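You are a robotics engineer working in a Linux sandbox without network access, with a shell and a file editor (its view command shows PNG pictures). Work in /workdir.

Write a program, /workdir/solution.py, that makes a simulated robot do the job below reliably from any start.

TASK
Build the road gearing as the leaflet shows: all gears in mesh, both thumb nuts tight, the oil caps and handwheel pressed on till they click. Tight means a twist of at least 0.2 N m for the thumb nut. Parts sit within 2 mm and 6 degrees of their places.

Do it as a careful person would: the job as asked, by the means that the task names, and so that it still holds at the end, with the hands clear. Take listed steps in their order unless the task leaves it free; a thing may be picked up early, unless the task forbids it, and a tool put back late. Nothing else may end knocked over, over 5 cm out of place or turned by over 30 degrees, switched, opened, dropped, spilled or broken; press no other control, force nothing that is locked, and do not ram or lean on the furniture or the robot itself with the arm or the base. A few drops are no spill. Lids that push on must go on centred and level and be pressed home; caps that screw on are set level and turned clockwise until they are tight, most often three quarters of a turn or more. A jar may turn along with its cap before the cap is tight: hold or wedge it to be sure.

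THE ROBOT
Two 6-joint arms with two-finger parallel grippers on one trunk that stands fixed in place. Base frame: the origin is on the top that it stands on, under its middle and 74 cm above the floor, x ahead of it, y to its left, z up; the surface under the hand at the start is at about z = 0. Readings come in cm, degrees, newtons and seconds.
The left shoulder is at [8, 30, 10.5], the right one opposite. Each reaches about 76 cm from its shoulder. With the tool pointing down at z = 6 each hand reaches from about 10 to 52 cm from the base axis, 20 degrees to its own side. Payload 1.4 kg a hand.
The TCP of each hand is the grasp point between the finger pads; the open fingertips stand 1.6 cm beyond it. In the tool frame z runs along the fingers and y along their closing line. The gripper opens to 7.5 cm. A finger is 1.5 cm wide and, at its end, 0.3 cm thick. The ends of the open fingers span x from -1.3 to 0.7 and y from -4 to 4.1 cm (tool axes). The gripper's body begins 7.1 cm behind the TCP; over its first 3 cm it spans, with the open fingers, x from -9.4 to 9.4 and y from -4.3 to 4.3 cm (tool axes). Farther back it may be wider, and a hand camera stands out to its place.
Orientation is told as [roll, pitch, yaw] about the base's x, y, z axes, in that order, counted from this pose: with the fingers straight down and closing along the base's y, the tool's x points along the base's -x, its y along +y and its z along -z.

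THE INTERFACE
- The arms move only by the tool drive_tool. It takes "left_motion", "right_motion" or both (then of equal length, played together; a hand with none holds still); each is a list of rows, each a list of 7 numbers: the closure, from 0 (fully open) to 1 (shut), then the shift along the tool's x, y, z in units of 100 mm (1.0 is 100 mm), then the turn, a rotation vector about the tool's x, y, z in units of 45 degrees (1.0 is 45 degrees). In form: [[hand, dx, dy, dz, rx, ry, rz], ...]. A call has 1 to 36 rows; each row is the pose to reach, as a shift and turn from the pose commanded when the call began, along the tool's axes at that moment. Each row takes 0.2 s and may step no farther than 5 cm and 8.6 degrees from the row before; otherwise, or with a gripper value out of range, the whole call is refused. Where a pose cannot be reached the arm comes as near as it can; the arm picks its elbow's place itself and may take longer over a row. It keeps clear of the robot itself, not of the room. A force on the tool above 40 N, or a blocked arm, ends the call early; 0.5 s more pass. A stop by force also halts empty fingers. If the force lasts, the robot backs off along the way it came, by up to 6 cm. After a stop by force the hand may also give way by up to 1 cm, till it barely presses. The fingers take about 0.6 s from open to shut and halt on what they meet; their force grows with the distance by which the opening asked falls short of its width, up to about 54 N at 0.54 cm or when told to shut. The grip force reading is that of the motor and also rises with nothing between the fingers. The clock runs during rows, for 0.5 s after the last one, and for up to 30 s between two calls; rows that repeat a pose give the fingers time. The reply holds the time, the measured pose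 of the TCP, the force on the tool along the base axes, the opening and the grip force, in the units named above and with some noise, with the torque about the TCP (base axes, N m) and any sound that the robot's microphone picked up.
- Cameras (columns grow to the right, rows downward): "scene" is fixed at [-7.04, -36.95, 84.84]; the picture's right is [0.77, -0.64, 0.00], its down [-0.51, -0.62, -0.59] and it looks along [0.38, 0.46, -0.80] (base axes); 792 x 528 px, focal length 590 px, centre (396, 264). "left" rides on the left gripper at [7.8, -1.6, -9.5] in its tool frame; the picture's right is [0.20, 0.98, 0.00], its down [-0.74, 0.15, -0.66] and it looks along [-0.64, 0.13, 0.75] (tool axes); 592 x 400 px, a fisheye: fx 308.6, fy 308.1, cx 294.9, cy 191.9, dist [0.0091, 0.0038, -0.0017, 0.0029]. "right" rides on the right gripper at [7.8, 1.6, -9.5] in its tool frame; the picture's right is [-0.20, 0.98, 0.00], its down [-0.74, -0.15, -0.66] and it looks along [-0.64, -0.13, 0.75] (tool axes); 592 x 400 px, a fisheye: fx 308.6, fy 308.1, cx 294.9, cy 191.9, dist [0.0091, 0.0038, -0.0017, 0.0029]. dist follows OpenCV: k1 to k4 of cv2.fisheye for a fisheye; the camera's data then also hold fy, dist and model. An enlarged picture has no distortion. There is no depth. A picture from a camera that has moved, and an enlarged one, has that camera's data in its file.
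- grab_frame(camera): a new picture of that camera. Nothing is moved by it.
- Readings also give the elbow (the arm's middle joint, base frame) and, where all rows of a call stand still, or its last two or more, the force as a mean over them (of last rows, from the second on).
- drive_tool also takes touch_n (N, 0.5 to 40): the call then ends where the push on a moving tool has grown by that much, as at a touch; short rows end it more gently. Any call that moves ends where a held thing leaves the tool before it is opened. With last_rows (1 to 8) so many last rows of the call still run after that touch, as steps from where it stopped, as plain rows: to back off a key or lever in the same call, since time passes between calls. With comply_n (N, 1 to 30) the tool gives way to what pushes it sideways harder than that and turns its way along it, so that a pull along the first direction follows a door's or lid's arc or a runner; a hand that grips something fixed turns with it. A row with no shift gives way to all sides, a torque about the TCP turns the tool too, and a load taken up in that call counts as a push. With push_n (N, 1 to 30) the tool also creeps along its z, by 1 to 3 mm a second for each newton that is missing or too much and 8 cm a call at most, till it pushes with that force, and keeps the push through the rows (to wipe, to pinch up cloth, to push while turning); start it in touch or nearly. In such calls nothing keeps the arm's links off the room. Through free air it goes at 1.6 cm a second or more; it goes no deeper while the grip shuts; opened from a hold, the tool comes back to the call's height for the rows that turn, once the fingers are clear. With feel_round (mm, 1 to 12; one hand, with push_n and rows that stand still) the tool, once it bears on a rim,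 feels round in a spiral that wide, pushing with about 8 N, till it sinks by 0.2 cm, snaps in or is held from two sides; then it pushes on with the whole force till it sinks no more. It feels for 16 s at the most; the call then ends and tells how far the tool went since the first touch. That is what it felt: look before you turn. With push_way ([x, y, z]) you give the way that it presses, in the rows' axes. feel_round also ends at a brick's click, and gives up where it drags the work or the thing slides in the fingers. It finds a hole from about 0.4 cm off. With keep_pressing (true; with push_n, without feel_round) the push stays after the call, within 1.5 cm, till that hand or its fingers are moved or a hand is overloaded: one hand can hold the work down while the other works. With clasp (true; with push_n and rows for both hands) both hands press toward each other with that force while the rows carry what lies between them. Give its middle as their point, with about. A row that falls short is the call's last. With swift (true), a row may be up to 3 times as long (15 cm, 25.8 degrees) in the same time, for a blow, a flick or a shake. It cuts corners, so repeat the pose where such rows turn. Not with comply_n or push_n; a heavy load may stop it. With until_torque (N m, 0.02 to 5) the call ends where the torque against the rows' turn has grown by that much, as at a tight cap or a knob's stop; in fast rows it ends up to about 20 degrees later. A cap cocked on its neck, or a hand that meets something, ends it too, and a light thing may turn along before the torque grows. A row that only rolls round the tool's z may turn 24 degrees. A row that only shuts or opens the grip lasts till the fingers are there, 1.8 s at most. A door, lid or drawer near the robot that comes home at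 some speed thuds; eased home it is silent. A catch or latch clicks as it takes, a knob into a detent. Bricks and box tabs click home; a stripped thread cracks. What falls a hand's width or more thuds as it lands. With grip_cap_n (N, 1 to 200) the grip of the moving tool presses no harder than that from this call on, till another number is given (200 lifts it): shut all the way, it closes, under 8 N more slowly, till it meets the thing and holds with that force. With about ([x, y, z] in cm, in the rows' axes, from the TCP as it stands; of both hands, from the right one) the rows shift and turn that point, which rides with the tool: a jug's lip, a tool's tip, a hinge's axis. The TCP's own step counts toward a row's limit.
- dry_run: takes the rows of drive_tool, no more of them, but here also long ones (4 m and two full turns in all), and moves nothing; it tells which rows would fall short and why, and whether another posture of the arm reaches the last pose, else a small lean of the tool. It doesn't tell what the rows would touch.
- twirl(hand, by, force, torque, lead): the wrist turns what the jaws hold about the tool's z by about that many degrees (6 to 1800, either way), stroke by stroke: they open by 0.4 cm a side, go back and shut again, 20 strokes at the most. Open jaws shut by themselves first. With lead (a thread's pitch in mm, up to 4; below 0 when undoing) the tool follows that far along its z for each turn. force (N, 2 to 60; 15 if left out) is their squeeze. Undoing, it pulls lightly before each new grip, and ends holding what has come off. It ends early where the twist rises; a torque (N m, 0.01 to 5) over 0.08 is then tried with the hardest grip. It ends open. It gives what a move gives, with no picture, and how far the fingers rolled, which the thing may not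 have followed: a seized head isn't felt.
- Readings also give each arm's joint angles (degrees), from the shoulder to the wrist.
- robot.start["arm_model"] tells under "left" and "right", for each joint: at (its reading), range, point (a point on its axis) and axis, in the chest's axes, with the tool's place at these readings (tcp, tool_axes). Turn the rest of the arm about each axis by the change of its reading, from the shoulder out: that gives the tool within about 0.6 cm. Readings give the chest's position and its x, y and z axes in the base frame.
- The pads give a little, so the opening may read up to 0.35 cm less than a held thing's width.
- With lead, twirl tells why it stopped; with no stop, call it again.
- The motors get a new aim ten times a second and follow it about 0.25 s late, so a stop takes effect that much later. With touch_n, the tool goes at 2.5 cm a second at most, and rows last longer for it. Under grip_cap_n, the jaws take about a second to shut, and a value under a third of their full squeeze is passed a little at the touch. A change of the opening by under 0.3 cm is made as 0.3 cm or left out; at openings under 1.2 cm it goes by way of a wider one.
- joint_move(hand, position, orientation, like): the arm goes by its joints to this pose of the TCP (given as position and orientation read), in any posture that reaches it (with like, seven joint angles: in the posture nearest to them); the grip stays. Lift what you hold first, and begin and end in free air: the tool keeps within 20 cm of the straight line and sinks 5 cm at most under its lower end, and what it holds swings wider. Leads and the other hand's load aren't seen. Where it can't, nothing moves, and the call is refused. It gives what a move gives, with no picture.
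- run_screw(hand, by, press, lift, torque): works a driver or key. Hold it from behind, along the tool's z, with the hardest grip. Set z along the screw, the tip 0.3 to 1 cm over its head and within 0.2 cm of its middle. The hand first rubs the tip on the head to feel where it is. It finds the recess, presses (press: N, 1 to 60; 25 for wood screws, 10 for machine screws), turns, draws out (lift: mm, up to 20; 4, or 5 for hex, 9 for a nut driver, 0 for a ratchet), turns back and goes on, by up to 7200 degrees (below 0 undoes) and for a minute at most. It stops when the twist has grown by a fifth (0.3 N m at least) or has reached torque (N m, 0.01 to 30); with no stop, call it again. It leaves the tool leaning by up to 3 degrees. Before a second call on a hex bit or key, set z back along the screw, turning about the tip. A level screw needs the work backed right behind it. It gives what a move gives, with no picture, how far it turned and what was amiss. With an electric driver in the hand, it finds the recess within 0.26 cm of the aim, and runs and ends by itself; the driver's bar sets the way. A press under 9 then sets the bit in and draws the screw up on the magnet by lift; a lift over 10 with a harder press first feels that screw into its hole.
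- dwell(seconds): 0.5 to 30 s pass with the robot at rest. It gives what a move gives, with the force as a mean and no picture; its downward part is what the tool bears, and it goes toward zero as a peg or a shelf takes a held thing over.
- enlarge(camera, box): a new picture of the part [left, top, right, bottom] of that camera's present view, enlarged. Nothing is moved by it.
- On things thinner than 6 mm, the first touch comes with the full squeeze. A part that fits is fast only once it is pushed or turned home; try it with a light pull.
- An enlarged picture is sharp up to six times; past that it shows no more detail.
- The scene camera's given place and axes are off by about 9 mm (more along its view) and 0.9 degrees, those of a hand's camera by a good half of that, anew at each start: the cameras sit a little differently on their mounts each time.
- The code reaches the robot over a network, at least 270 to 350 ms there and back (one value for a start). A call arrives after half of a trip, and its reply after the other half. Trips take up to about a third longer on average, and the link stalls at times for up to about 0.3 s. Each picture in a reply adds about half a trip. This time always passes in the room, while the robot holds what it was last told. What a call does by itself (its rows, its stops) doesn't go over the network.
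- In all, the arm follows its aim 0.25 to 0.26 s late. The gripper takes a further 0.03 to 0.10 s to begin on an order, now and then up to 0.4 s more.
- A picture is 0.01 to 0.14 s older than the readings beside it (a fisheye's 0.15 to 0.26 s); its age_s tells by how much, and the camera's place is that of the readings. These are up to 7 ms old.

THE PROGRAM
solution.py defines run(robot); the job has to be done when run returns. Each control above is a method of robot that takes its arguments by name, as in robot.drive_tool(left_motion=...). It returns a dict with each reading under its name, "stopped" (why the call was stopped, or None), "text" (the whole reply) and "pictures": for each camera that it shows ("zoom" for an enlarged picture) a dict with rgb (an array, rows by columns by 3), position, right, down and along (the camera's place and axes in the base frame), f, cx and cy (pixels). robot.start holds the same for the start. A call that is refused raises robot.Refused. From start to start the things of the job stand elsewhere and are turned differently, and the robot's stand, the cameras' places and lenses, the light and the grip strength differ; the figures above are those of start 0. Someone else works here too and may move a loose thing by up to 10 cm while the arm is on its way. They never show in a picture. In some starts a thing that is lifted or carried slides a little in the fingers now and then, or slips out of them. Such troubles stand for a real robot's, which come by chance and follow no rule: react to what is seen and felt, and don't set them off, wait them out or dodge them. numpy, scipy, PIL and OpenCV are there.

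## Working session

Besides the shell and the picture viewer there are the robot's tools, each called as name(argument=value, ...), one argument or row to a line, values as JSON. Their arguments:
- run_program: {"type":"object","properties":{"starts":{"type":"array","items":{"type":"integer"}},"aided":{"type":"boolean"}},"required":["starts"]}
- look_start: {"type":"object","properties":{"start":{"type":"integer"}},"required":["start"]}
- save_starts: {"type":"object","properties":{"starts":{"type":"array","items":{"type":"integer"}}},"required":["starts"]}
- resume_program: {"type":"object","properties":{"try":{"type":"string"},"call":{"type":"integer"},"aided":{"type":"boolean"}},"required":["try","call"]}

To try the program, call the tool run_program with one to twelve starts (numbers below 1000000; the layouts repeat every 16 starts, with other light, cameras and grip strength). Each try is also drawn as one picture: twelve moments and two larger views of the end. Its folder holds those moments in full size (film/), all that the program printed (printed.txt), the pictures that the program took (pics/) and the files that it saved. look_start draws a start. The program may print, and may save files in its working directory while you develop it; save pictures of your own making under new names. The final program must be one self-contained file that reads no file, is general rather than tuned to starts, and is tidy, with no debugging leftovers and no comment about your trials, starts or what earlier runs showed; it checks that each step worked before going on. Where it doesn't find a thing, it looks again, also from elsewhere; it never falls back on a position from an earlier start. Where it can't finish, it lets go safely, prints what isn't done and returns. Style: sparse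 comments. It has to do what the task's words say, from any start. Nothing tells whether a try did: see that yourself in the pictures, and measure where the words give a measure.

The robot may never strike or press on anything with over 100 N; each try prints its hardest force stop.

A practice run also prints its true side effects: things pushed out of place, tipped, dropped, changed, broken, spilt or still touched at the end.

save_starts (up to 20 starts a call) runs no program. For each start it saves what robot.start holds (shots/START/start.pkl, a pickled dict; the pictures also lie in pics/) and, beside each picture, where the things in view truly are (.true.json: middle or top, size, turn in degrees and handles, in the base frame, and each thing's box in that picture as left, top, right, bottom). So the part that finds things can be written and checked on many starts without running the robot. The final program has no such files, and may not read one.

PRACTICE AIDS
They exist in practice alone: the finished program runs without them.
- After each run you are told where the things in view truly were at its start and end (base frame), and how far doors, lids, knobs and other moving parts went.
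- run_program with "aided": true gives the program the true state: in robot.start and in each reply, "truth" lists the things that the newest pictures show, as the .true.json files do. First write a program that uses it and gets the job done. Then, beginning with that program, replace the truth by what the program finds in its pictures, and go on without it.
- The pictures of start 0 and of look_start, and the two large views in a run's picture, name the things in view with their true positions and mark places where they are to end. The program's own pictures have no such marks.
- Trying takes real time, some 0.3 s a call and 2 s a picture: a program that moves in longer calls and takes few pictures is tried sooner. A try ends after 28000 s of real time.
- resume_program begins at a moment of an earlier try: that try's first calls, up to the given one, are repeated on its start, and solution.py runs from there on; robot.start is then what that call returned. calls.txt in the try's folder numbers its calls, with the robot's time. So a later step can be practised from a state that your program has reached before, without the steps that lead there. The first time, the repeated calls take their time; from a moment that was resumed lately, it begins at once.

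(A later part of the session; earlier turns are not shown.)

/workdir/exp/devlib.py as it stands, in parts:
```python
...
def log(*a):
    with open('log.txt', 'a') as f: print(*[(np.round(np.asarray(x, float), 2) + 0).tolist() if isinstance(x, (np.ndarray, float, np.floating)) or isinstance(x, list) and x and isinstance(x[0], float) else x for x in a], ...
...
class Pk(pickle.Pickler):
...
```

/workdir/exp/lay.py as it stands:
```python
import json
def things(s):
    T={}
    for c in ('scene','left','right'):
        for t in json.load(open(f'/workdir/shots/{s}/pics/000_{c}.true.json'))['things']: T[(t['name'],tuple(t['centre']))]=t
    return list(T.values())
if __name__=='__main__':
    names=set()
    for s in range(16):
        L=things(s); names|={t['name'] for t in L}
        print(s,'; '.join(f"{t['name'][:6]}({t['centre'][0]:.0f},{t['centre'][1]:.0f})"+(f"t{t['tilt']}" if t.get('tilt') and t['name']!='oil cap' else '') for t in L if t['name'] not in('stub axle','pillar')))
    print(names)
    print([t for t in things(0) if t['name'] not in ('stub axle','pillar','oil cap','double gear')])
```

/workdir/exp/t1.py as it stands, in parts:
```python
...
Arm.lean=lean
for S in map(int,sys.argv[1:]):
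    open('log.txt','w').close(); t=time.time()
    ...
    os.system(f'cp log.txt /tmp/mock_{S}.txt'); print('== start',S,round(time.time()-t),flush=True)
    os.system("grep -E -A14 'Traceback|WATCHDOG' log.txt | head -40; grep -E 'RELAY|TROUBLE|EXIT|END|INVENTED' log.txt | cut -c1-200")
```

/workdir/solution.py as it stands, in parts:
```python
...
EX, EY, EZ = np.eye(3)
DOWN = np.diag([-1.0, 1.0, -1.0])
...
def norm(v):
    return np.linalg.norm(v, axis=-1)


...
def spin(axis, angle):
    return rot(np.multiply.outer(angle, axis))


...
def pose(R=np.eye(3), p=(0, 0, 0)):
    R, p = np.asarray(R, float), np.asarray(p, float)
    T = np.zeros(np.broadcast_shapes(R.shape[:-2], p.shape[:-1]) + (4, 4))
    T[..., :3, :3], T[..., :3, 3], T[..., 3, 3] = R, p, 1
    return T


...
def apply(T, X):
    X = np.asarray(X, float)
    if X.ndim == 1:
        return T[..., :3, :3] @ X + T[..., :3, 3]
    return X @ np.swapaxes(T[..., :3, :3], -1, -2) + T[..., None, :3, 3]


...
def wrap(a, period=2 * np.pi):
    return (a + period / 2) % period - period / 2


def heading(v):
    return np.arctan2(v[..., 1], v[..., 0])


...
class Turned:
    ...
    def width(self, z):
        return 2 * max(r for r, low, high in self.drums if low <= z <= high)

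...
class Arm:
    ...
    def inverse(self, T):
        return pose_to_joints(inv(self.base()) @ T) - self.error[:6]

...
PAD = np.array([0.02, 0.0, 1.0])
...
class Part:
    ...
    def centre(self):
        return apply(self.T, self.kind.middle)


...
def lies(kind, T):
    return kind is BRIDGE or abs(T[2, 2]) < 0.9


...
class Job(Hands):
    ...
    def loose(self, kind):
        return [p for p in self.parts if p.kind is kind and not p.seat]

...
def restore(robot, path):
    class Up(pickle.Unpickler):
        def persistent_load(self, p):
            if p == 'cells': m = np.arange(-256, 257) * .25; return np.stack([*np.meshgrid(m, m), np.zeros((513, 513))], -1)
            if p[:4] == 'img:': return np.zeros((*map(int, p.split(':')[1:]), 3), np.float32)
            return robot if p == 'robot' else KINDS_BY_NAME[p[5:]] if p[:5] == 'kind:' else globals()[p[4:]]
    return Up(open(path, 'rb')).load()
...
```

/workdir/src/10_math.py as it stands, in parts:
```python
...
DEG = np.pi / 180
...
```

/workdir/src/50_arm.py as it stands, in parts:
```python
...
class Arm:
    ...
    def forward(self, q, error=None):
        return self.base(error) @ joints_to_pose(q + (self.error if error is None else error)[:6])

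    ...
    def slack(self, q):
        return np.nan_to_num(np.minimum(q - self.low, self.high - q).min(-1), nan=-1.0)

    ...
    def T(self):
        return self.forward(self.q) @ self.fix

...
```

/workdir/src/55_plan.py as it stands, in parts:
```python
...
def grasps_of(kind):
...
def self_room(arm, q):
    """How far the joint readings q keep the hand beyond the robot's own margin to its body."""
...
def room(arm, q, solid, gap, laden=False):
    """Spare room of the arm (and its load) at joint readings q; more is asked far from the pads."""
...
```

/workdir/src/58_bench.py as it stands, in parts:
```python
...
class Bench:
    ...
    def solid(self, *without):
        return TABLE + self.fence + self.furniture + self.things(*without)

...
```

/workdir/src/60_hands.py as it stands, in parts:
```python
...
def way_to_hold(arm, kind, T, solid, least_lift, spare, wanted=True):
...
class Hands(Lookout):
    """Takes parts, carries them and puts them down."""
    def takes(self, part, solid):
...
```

```bash
cd /workdir && (timeout 550 ./py exp/t1.py 1 2 3 4 5 6 7 > /tmp/m_a.txt 2>&1 & timeout 550 ./py exp/t1.py 8 9 10 11 12 13 14 15 > /tmp/m_b.txt 2>&1; wait); cat /tmp/m_a.txt /tmp/m_b.txt | grep -v -E 'RuntimeWarning|^  log' | cut -c1-190
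```

```text
Stopped, as there is no clear way for the left arm. Not done: oil cap
== start 1 20
FAILED Traceback (most recent call last):
  File "/workdir/solution.py", line 1983, in complete
    self.advance(seat)
    ~~~~~~~~~~~~^^^^^^
  File "/workdir/solution.py", line 2021, in advance
    if not self.fetch(plan):
           ~~~~~~~~~~^^^^^^
  File "/workdir/exp/t1.py", line 51, in fetch
    def fetch(self,plan): WIDTH[0]=plan.width; return _f(self,plan)
                                                      ~~^^^^^^^^^^^
  File "/workdir/solution.py", line 1830, in fetch
    self.go(arm, arm.inverse(shifted(plan.pick, lift)))
    ~~~~~~~^^^^^^^^^^^^^^^^^^^^^^^^^^^^^^^^^^^^^^^^^^^^
  File "/workdir/solution.py", line 1497, in go
    raise Trouble(f'there is no clear way for the {arm.name} arm')
--
Traceback (most recent call last):
  File "/workdir/solution.py", line 2247, in build
    self.complete(seat)
    ~~~~~~~~~~~~~^^^^^^
  File "/workdir/solution.py", line 2317, in complete
    _complete(self, seat)
    ~~~~~~~~~^^^^^^^^^^^^
  File "/workdir/solution.py", line 1995, in complete
    raise Trouble(str(why)) from why
Trouble: there is no clear way for the left arm

END NOT DONE t 1266.8 calls 548
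INVENTED oil cap
RELAY oil cap -7.15 right cost 11.58 from [-0.8, -39.25, 0.9] to [-10.19, -5.07, 0.85] slant [6.0, 6.0] t 1228.3
TROUBLE there is no clear way for the left arm 
TROUBLE there is no clear way for the left arm 
TROUBLE there is no clear way for the left arm 
TROUBLE there is no clear way for the left arm 
TROUBLE there is no clear way for the left arm 
TROUBLE there is no clear way for the left arm 
TROUBLE there is no clear way for the left arm 
TROUBLE there is no clear way for the left arm 
END NOT DONE t 1266.8 calls 548
== start 2 11
INVENTED oil cap
RELAY oil cap -2.05 right cost 8.72 from [8.9, -38.25, 0.9] to [-13.19, -8.07, 0.85] slant [0.0, 0.0] t 1165.1
TROUBLE there is no way to take the oil cap 
EXIT search oil cap
== start 3 10
INVENTED oil cap
END ALL DONE t 1297.4 calls 556
== start 4 12
INVENTED oil cap
RELAY oil cap 3.04 right cost 9.69 from [8.5, -16.55, 0.9] to [-16.83, -9.3, 0.85] slant [12.0, 12.0] t 1124.7
RELAY oil cap -2.05 right cost 10.25 from [19.89, -3.23, 0.85] to [-11.98, 7.63, 0.85] slant [6.0, 6.0] t 1219.3
TROUBLE there is no way to take the oil cap 
EXIT search oil cap
== start 5 10
INVENTED oil cap
TROUBLE there is no way to take the oil cap 
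EXIT search oil cap
Stopped, as there is no clear way for the right arm. Not done: oil cap, oil cap, oil cap
== start 6 24
FAILED Traceback (most recent call last):
  File "/workdir/solution.py", line 1983, in complete
    self.advance(seat)
    ~~~~~~~~~~~~^^^^^^
  File "/workdir/solution.py", line 2021, in advance
    if not self.fetch(plan):
           ~~~~~~~~~~^^^^^^
  File "/workdir/exp/t1.py", line 51, in fetch
    def fetch(self,plan): WIDTH[0]=plan.width; return _f(self,plan)
                                                      ~~^^^^^^^^^^^
  File "/workdir/solution.py", line 1830, in fetch
    self.go(arm, arm.inverse(shifted(plan.pick, lift)))
    ~~~~~~~^^^^^^^^^^^^^^^^^^^^^^^^^^^^^^^^^^^^^^^^^^^^
  File "/workdir/solution.py", line 1497, in go
    raise Trouble(f'there is no clear way for the {arm.name} arm')
--
Traceback (most recent call last):
  File "/workdir/solution.py", line 2247, in build
    self.complete(seat)
    ~~~~~~~~~~~~~^^^^^^
  File "/workdir/solution.py", line 2317, in complete
    _complete(self, seat)
    ~~~~~~~~~^^^^^^^^^^^^
  File "/workdir/solution.py", line 1995, in complete
    raise Trouble(str(why)) from why
Trouble: there is no clear way for the right arm

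END NOT DONE t 1204.1 calls 495
INVENTED oil cap
RELAY bearing bridge 0.0 left cost 7.85 from [8.91, 4.93, 1.25] to [-4.0, 38.0, 0.0] slant [3.27, 0.0] t 426.0
TROUBLE there is no clear way for the right arm 
TROUBLE there is no clear way for the right arm 
TROUBLE there is no clear way for the right arm 
TROUBLE there is no clear way for the right arm 
TROUBLE there is no clear way for the right arm 
TROUBLE there is no clear way for the right arm 
TROUBLE there is no clear way for the right arm 
TROUBLE there is no clear way for the right arm 
END NOT DONE t 1204.1 calls 495
== start 7 12
INVENTED oil cap
RELAY oil cap -2.05 left cost 9.85 from [18.1, -2.25, 0.9] to [-12.46, -12.06, 0.85] slant [0.0, 0.0] t 1141.8
RELAY oil cap -7.15 right cost 10.45 from [17.4, -9.45, 0.8] to [-12.46, -12.06, 0.85] slant [0.0, 0.0] t 1229.4
END ALL DONE t 1330.6 calls 582
== start 8 12
INVENTED oil cap
RELAY oil cap 3.04 right cost 7.95 from [17.6, -37.75, 0.9] to [-13.19, -14.07, 0.85] slant [0.0, 0.0] t 1118.6
RELAY oil cap -2.05 left cost 9.46 from [-2.9, 29.13, 0.85] to [-11.98, -1.37, 0.85] slant [18.0, 18.0] t 1212.0
TROUBLE there is no way to take the oil cap 
EXIT search oil cap
== start 9 11
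INVENTED oil cap
TROUBLE there is no way to take the oil cap 
EXIT search oil cap
== start 10 11
TROUBLE the right arm is at its limit 
TROUBLE there is no way to take the oil cap 
EXIT search oil cap
== start 11 12
INVENTED oil cap
RELAY bearing bridge 0.0 left cost 7.58 from [8.98, -2.77, 1.2] to [-1.0, 35.0, 0.0] slant [9.27, 6.0] t 386.9
RELAY oil cap -2.05 left cost 9.87 from [20.09, 4.29, 0.85] to [3.02, 23.37, 0.85] slant [0.0, nan] t 1204.1
TROUBLE there is no way to take the oil cap 
EXIT search oil cap
== start 12 12
INVENTED oil cap
RELAY bearing bridge 0.0 left cost 6.26 from [15.5, -4.04, 0.4] to [11.0, 0.45, 1.2] slant [6.0, 6.0] t 383.1
RELAY oil cap -2.05 right cost 8.84 from [15.0, -34.85, 0.9] to [-9.46, -4.94, 0.85] slant [0.0, 0.0] t 1175.7
RELAY oil cap -7.15 left cost 10.15 from [-8.37, -14.21, 0.85] to [-11.98, -1.37, 0.85] slant [0.0, 0.0] t 1265.3
END ALL DONE t 1347.7 calls 587
== start 13 12
INVENTED oil cap
RELAY oil cap 3.04 right cost 10.44 from [-9.4, -31.45, 0.9] to [-11.98, 1.63, 0.85] slant [6.0, 6.0] t 1101.2
RELAY oil cap -2.05 left cost 8.72 from [17.0, 20.16, 0.85] to [-13.19, -2.93, 0.85] slant [0.0, 0.0] t 1195.5
TROUBLE there is no way to take the oil cap 
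EXIT search oil cap
== start 14 5
INVENTED oil cap
TROUBLE there is no way to take the short spacer 
EXIT search short spacer
== start 15 12
INVENTED oil cap
RELAY bearing bridge 0.0 left cost 7.45 from [8.17, 2.49, 1.05] to [-1.0, 35.0, 0.0] slant [2.46, 0.0] t 391.5
RELAY oil cap -7.15 left cost 8.68 from [-9.2, -5.55, 0.9] to [-14.98, -12.63, 0.85] slant [0.0, nan] t 1253.9
END ALL DONE t 1353.0 calls 584
```

```bash
cd /workdir && cat >> exp/t1.py <<'EOF'
EOF
python3 - <<'EOF'
s=open('/workdir/exp/t1.py').read()
s=s.replace("for S in map(int,sys.argv[1:]):", '''_plan=Hands.plan
def plan(self,parts,seat):
    r=_plan(self,parts,seat)
    if r is None:
        Pk(open(f'/tmp/noplan_{S}.pkl','wb')).dump(self)
        for p in parts:
            g=grasps_of(p.kind); so=self.solid(p)
            log('WHY',p.kind.name,p.centre,'axis',p.T[:3,2],'takes',[(w.arm.name,sorted(set(g.pitch[w.cost<np.inf].tolist()))) for w in self.takes(p,so)],'puts',[(a.name,sorted(set(g.pitch[way_to_hold(a,p.kind,seat.T,so,seat.entry-seat.z+1.5,.8).cost<np.inf].tolist()))) for a in self.arms])
    return r
Hands.plan=plan
_fr=find_route
def find_route(arm,goal,solid,margin=1.3):
    r=_fr(arm,goal,solid,margin)
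    if r is None:
        E=np.array([arm.q,goal]); log('WHY route',arm.name,E/DEG,arm.forward(goal)[:3,3],'room',room(arm,E,solid,max(arm.gap,arm.opening),True),'own',self_room(arm,E),'slack',arm.slack(E)/DEG)
        Pk(open(f'/tmp/noroute_{S}.pkl','wb')).dump((arm,goal,solid,margin))
    return r
for S in map(int,sys.argv[1:]):''').replace("grep -E 'RELAY|TROUBLE|EXIT|END|INVENTED' log.txt | cut -c1-200","grep -E 'RELAY|TROUBLE|EXIT|END|WHY' log.txt | uniq | head -12 | cut -c1-420").replace("grep -E -A14 'Traceback|WATCHDOG' log.txt | head -40;","grep -E -A14 'TROUBLE.*Traceback|^Traceback|WATCHDOG' log.txt | grep -v '^  ' | head -5;")
open('/workdir/exp/t1.py','w').write(s)
EOF
(timeout 550 ./py exp/t1.py 1 2 4 5 6 > /tmp/m_a.txt 2>&1 & timeout 550 ./py exp/t1.py 8 9 10 11 13 14 > /tmp/m_b.txt 2>&1; wait); cat /tmp/m_a.txt /tmp/m_b.txt | grep -E '==|WHY' | uniq | cut -c1-420
```

```text
== start 1 19
WHY route left [[22.09, -12.19, 77.73, 61.88, 0.08, -0.1], [-58.46, -19.85, 141.57, 29.74, -22.94, -35.63]] [-9.82, -3.05, 5.01] room [3.5, 0.96] own [13.99, 5.44] slack [26.12, 33.43]
== start 2 11
WHY oil cap [24.1, -23.65, 0.9] axis [1.0, 0.07, 0.0] takes [] puts [('left', [-78, -72, -66, -60, -54, -48, -42, -36, -30, -24, -18, -12, -6, 0, 6, 12, 18, 24, 30, 36, 42, 48, 54, 60, 66, 72]), ('right', [-78, -72, -66, -60, -54, -48, -42, -36, -30, -24, -18, -12, -6, 0, 6, 12, 18, 24, 30, 36, 42, 48, 54, 60, 66, 72])]
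== start 4 12
WHY oil cap [-12.2, -29.05, 0.9] axis [0.98, -0.17, 0.0] takes [] puts [('left', [-78, -72, -66, -60, -54, -48, -42, -36, -30, -24, -18, -12, 6, 12, 18, 24, 30, 36, 42, 48, 54, 60, 66, 72, 78]), ('right', [-78, -72, -66, -60, -54, -48, -42, -36, -30, -24, -18, -12, -6, 0, 6, 12, 18, 24, 30, 36, 42, 48, 54, 60, 66, 72, 78])]
== start 5 10
WHY oil cap [-7.1, 6.65, 0.9] axis [1.0, -0.05, 0.0] takes [] puts [('left', [-78, -72, -66, -60, -54, -48, -42, -36, -30, -24, -18, -12, -6, 0, 6, 12, 18, 24, 30, 36, 42, 48, 54, 60, 66, 72, 78]), ('right', [-78, -72, -66, -60, -54, -48, -42, -36, -30, -24, -18, -12, -6, 0, 6, 12, 18, 24, 30, 36, 42, 48, 54, 60, 66, 72, 78])]
== start 6 23
WHY route right [[-22.22, -12.16, 78.03, 62.24, -0.22, 0.28], [78.55, 36.33, 75.34, 44.94, 19.33, 37.41]] [-12.71, 19.16, 4.92] room [3.5, 0.15] own [13.83, 5.98] slack [25.76, 43.06]
== start 8 12
WHY oil cap [7.9, -18.15, 0.9] axis [-0.59, -0.81, 0.0] takes [] puts [('left', [-78, -72, -66, -60, -54, -48, -42, -36, -30, -24, -18, -12, -6, 0, 6, 12, 18, 24, 30, 36, 42, 48, 54, 60, 66, 72]), ('right', [-78, -72, -66, -60, -54, -48, -42, -36, -30, -24, -18, -12, -6, 0, 6, 12, 18, 24, 30, 36, 42, 48, 54, 60, 66, 72])]
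== start 9 11
WHY oil cap [-6.8, -11.95, 0.9] axis [1.0, -0.07, 0.0] takes [] puts [('left', [-78, -72, -66, -60, -54, -48, -42, -36, -30, -24, -18, -12, 6, 12, 18, 24, 30, 36, 42, 48, 54, 60, 66, 72, 78]), ('right', [-78, -72, -66, -60, -54, -48, -42, -36, -30, -24, -18, -12, -6, 0, 6, 12, 18, 24, 30, 36, 42, 48, 54, 60, 66, 72, 78])]
== start 10 11
WHY oil cap [3.2, -17.85, 0.9] axis [-0.96, 0.28, 0.0] takes [] puts [('left', [-78, -72, -66, -60, -54, -48, -42, -36, -30, -24, -18, -12, -6, 0, 6, 12, 18, 24, 30, 36, 42, 48, 54, 60, 66, 72]), ('right', [-78, -72, -66, -60, -54, -48, -42, -36, -30, -24, -18, -12, -6, 0, 6, 12, 18, 24, 30, 36, 42, 48, 54, 60, 66, 72])]
== start 11 12
WHY oil cap [-11.5, -32.15, 0.9] axis [-0.67, 0.74, 0.0] takes [] puts [('left', [-78, -72, -66, -60, -54, -48, -42, -36, -30, -24, -18, -12, 6, 12, 18, 24, 30, 36, 42, 48, 54, 60, 66, 72, 78]), ('right', [-78, -72, -66, -60, -54, -48, -42, -36, -30, -24, -18, -12, -6, 0, 6, 12, 18, 24, 30, 36, 42, 48, 54, 60, 66, 72, 78])]
== start 13 12
WHY oil cap [-7.2, -29.55, 0.8] axis [0.98, 0.21, 0.0] takes [] puts [('left', [-78, -72, -66, -60, -54, -48, -42, -36, -30, -24, -18, -12, -6, 0, 6, 12, 18, 24, 30, 36, 42, 48, 54, 60, 66, 72]), ('right', [-78, -72, -66, -60, -54, -48, -42, -36, -30, -24, -18, -12, -6, 0, 6, 12, 18, 24, 30, 36, 42, 48, 54, 60, 66, 72])]
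== start 14 5
WHY short spacer [3.4, -18.15, 0.5] axis [0.0, 0.0, 1.0] takes [] puts [('left', [-60, -54, -48, -42, -36, -30, -24, -18, -12, -6, 0, 6, 12, 18, 24, 30, 36, 42, 48, 54]), ('right', [-60, -54, -48, -42, -36, -30, -24, -18, -12, -6, 0, 6, 12, 18, 24, 30, 36, 42, 48, 54])]
```

```bash
cd /workdir && cat > exp/np1.py <<'EOF'
import sys,os
os.makedirs('/tmp/mk',exist_ok=True); os.chdir('/tmp/mk')
exec(compile(open('/workdir/solution.py').read(),'/workdir/solution.py','exec'))
np.set_printoptions(precision=2, suppress=True, linewidth=170)
rng=np.random.default_rng(0)
for S in map(int,sys.argv[1:]):
    job=restore(None,f'/tmp/noplan_{S}.pkl'); seat=next(s for s in job.seats if not s.done)
    for p in job.loose(seat.kind):
        so=job.solid(p); N=30000; k=p.kind
        print('==',S,k.name,p.centre,p.T[:3,2],[(o.kind.name,o.centre.round(1)) for o in job.parts if o is not p and norm(o.centre-p.centre)<7])
        pitch=rng.uniform(-60,45,N)*DEG; roll=rng.uniform(-20,20,N)*DEG; back=rng.uniform(0,.6,N)
        if lies(k,p.T): yaw=heading(p.T[:3,2])+np.pi*rng.integers(2,size=N); c=apply(p.T,1.25*EZ)
        else: yaw=rng.uniform(-np.pi,np.pi,N); c=apply(p.T,k.grips[0]*EZ); roll*=.3
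        R=spin(EZ,yaw)@spin(EX,roll)@spin(EY,pitch)@DOWN
        P=pose(R,c-(R@(PAD+back[:,None]*EZ)[...,None])[...,0]); w=k.width(k.grips[0])+.6
        for a in job.arms:
            q=a.inverse(P); ok=a.slack(q)>3*DEG
            if not ok.any(): print('  ',a.name,'out of reach'); continue
            i=np.flatnonzero(ok); own=self_room(a,q[i]); r=room(a,q[i],so,w); m=np.minimum(own,r)
            print('  ',a.name,'reach',ok.sum(),'own>0',(own>0).sum(),'room>0',(r>0).sum(),'both',(m>0).sum())
            for j in np.argsort(-m)[:2]: print('       yaw,pitch,roll',np.array([wrap(yaw[i[j]]),pitch[i[j]],roll[i[j]]])/DEG,'back %.2f room %.2f own %.1f'%(back[i[j]],r[j],own[j]),'q',q[i[j]]/DEG)
EOF
./py exp/np1.py 2 4 5 8 9 10 11 13 14
```

```text
== 2 oil cap [ 24.1  -23.65   0.9 ] [1.   0.07 0.  ] []
   left reach 1854 own>0 1854 room>0 32 both 32
       yaw,pitch,roll [  4.   -35.71 -13.02] back 0.60 room 0.13 own 18.2 q [-48.23  63.41  36.33  47.86  20.45  50.44]
       yaw,pitch,roll [  4.   -35.51 -11.5 ] back 0.55 room 0.13 own 17.9 q [-48.45  67.2   28.54  53.09  21.2   50.17]
   right reach 8514 own>0 8514 room>0 1673 both 1673
       yaw,pitch,roll [  4.   -20.18  -0.41] back 0.59 room 0.53 own 18.3 q [ 20.72  35.75  80.42  44.55  -6.07 -15.62]
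       yaw,pitch,roll [  4.   -18.36   2.03] back 0.60 room 0.52 own 18.2 q [ 19.53  36.8   78.46  46.5   -2.98 -15.38]
== 4 oil cap [-12.2  -29.05   0.9 ] [ 0.98 -0.17  0.  ] []
   left reach 1654 own>0 571 room>0 246 both 136
       yaw,pitch,roll [170.    -1.07  18.68] back 0.60 room 0.29 own 2.8 q [ -85.2    66.87   26.82   68.46   -5.73 -104.07]
       yaw,pitch,roll [170.     1.19  18.33] back 0.57 room 0.26 own 2.4 q [ -85.99   66.24   28.47   67.2    -3.21 -103.3 ]
   right reach 14775 own>0 0 room>0 6958 both 0
       yaw,pitch,roll [-10.    34.07 -19.57] back 0.58 room -2.04 own -2.2 q [  5.42  13.99 133.79  70.4   -6.8  -23.83]
       yaw,pitch,roll [-10.    34.92 -18.77] back 0.59 room -2.15 own -2.2 q [  4.71  14.59 133.5   70.55  -6.3  -22.88]
== 5 oil cap [-7.1   6.65  0.9 ] [ 1.   -0.05  0.  ] []
   left reach 21270 own>0 21270 room>0 2258 both 2258
       yaw,pitch,roll [177.    18.9   -0.34] back 0.60 room 0.55 own 7.1 q [ -82.35  -12.79  145.31   44.19   18.63 -101.24]
       yaw,pitch,roll [177.    19.44   0.49] back 0.58 room 0.53 own 7.0 q [ -82.65  -13.54  146.16   43.27   19.02 -100.95]
   right reach 19974 own>0 17728 room>0 2220 both 1844
       yaw,pitch,roll [177.    18.9   -0.34] back 0.60 room 0.55 own 2.2 q [ 86.57  35.92  85.76  57.84 -18.9   90.46]
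       yaw,pitch,roll [177.    19.44   0.49] back 0.58 room 0.53 own 2.2 q [ 86.76  36.74  84.66  59.   -19.44  90.25]
== 8 oil cap [  7.9  -18.15   0.9 ] [-0.59 -0.81  0.  ] []
   left reach 15515 own>0 15515 room>0 0 both 0
       yaw,pitch,roll [-126.    -44.12   18.13] back 0.60 room -0.04 own 19.2 q [-44.4   28.05 101.2   25.43 -41.01 -79.41]
       yaw,pitch,roll [-126.    -42.89   15.31] back 0.59 room -0.08 own 19.0 q [-44.74  29.68  97.29  30.4  -40.04 -78.96]
   right reach 11209 own>0 11209 room>0 0 both 0
       yaw,pitch,roll [ 54.    20.91 -18.87] back 0.60 room -0.18 own 7.8 q [ 47.9   48.95  67.11  84.   -19.77  -0.94]
       yaw,pitch,roll [ 54.    20.98 -18.09] back 0.60 room -0.19 own 7.7 q [ 47.64  49.02  66.86  84.16 -19.14  -0.42]
== 9 oil cap [ -6.8  -11.95   0.9 ] [ 1.   -0.07  0.  ] []
   left reach 17812 own>0 15998 room>0 3617 both 3345
       yaw,pitch,roll [176.    27.24  -0.21] back 0.60 room 0.47 own 0.9 q [-89.15  37.13  87.74  52.85  27.15 -95.45]
       yaw,pitch,roll [176.    26.96  -0.84] back 0.60 room 0.47 own 1.1 q [-89.08  37.59  86.81  53.93  26.93 -95.52]
   right reach 21970 own>0 21970 room>0 3755 both 3755
       yaw,pitch,roll [176.    27.24  -0.21] back 0.60 room 0.47 own 6.5 q [ 88.06 -10.04 147.58  43.31 -27.23  87.68]
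       yaw,pitch,roll [176.    26.96  -0.84] back 0.60 room 0.47 own 6.4 q [ 87.87 -10.78 147.99  42.91 -26.98  87.91]
== 10 oil cap [  3.2  -17.85   0.9 ] [-0.96  0.28  0.  ] []
   left reach 9331 own>0 9331 room>0 0 both 0
       yaw,pitch,roll [-16.    -3.16 -10.82] back 0.59 room -0.14 own 15.5 q [-53.38  39.75  74.24  56.88  -6.63  38.2 ]
       yaw,pitch,roll [-16.    -6.55 -10.72] back 0.59 room -0.14 own 14.8 q [-54.24  36.82  78.86  52.52  -4.27  39.3 ]
   right reach 20956 own>0 20956 room>0 0 both 0
       yaw,pitch,roll [-16.    -3.16 -10.82] back 0.59 room -0.14 own 15.5 q [ 41.85  24.71  97.87  64.94  -8.42 -58.11]
       yaw,pitch,roll [-16.    -6.55 -10.72] back 0.59 room -0.14 own 14.8 q [ 43.35  22.97  99.92  63.01 -11.08 -59.31]
== 11 oil cap [-11.5  -32.15   0.9 ] [-0.67  0.74  0.  ] []
   left reach 2534 own>0 1935 room>0 237 both 237
       yaw,pitch,roll [-48.   -43.72  -0.65] back 0.58 room 0.33 own 1.2 q [-88.2   65.31  34.96  43.32  26.09  31.74]
       yaw,pitch,roll [-48.   -43.4   -0.71] back 0.57 room 0.32 own 1.2 q [-88.12  65.87  33.71  44.24  25.84  31.84]
   right reach 17732 own>0 0 room>0 9087 both 0
       yaw,pitch,roll [-48.    35.66 -19.57] back 0.51 room -0.38 own -0.5 q [-27.08  16.98 131.41  71.58  -2.64 -28.23]
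       yaw,pitch,roll [-48.    36.18 -19.33] back 0.49 room -0.47 own -0.5 q [-27.39  17.4  131.28  71.65  -2.43 -27.87]
== 13 oil cap [ -7.2  -29.55   0.8 ] [0.98 0.21 0.  ] []
   left reach 10790 own>0 9931 room>0 2619 both 2561
       yaw,pitch,roll [-168.      0.2     2.64] back 0.59 room 0.55 own 4.9 q [-81.06  63.42  31.1   82.86   0.34 -86.94]
       yaw,pitch,roll [-168.      2.47    2.82] back 0.58 room 0.52 own 4.4 q [-81.87  63.15  32.1   82.1    2.65 -86.13]
   right reach 17019 own>0 5432 room>0 2670 both 152
       yaw,pitch,roll [ 12.    -1.65 -14.16] back 0.59 room 0.27 own 0.6 q [ 44.52  -5.3  134.58  57.03 -12.81 -33.03]
       yaw,pitch,roll [ 12.    -1.07 -11.43] back 0.57 room 0.24 own 0.3 q [ 42.29  -6.55 135.31  56.13 -10.4  -30.62]
== 14 short spacer [  3.4  -18.15   0.5 ] [0. 0. 1.] [('pillar', array([  3. , -21.9,   4.6]))]
   left reach 6053 own>0 6053 room>0 1 both 1
       yaw,pitch,roll [-94.56 -22.3   -3.93] back 0.56 room 0.03 own 13.6 q [-62.09  59.85  37.92  65.   -14.9  -29.43]
       yaw,pitch,roll [-98.61 -22.47  -3.39] back 0.52 room -0.07 own 13.6 q [-62.1   60.53  36.67  66.21 -15.74 -33.53]
   right reach 18445 own>0 18445 room>0 0 both 0
       yaw,pitch,roll [70.18  4.04  4.35] back 0.49 room -0.01 own 9.6 q [ 31.74  13.97 113.64  58.26   0.89  38.64]
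       yaw,pitch,roll [80.42 -4.72  5.36] back 0.41 room -0.04 own 11.1 q [ 28.9    8.07 119.37  53.82   7.03  51.37]
```

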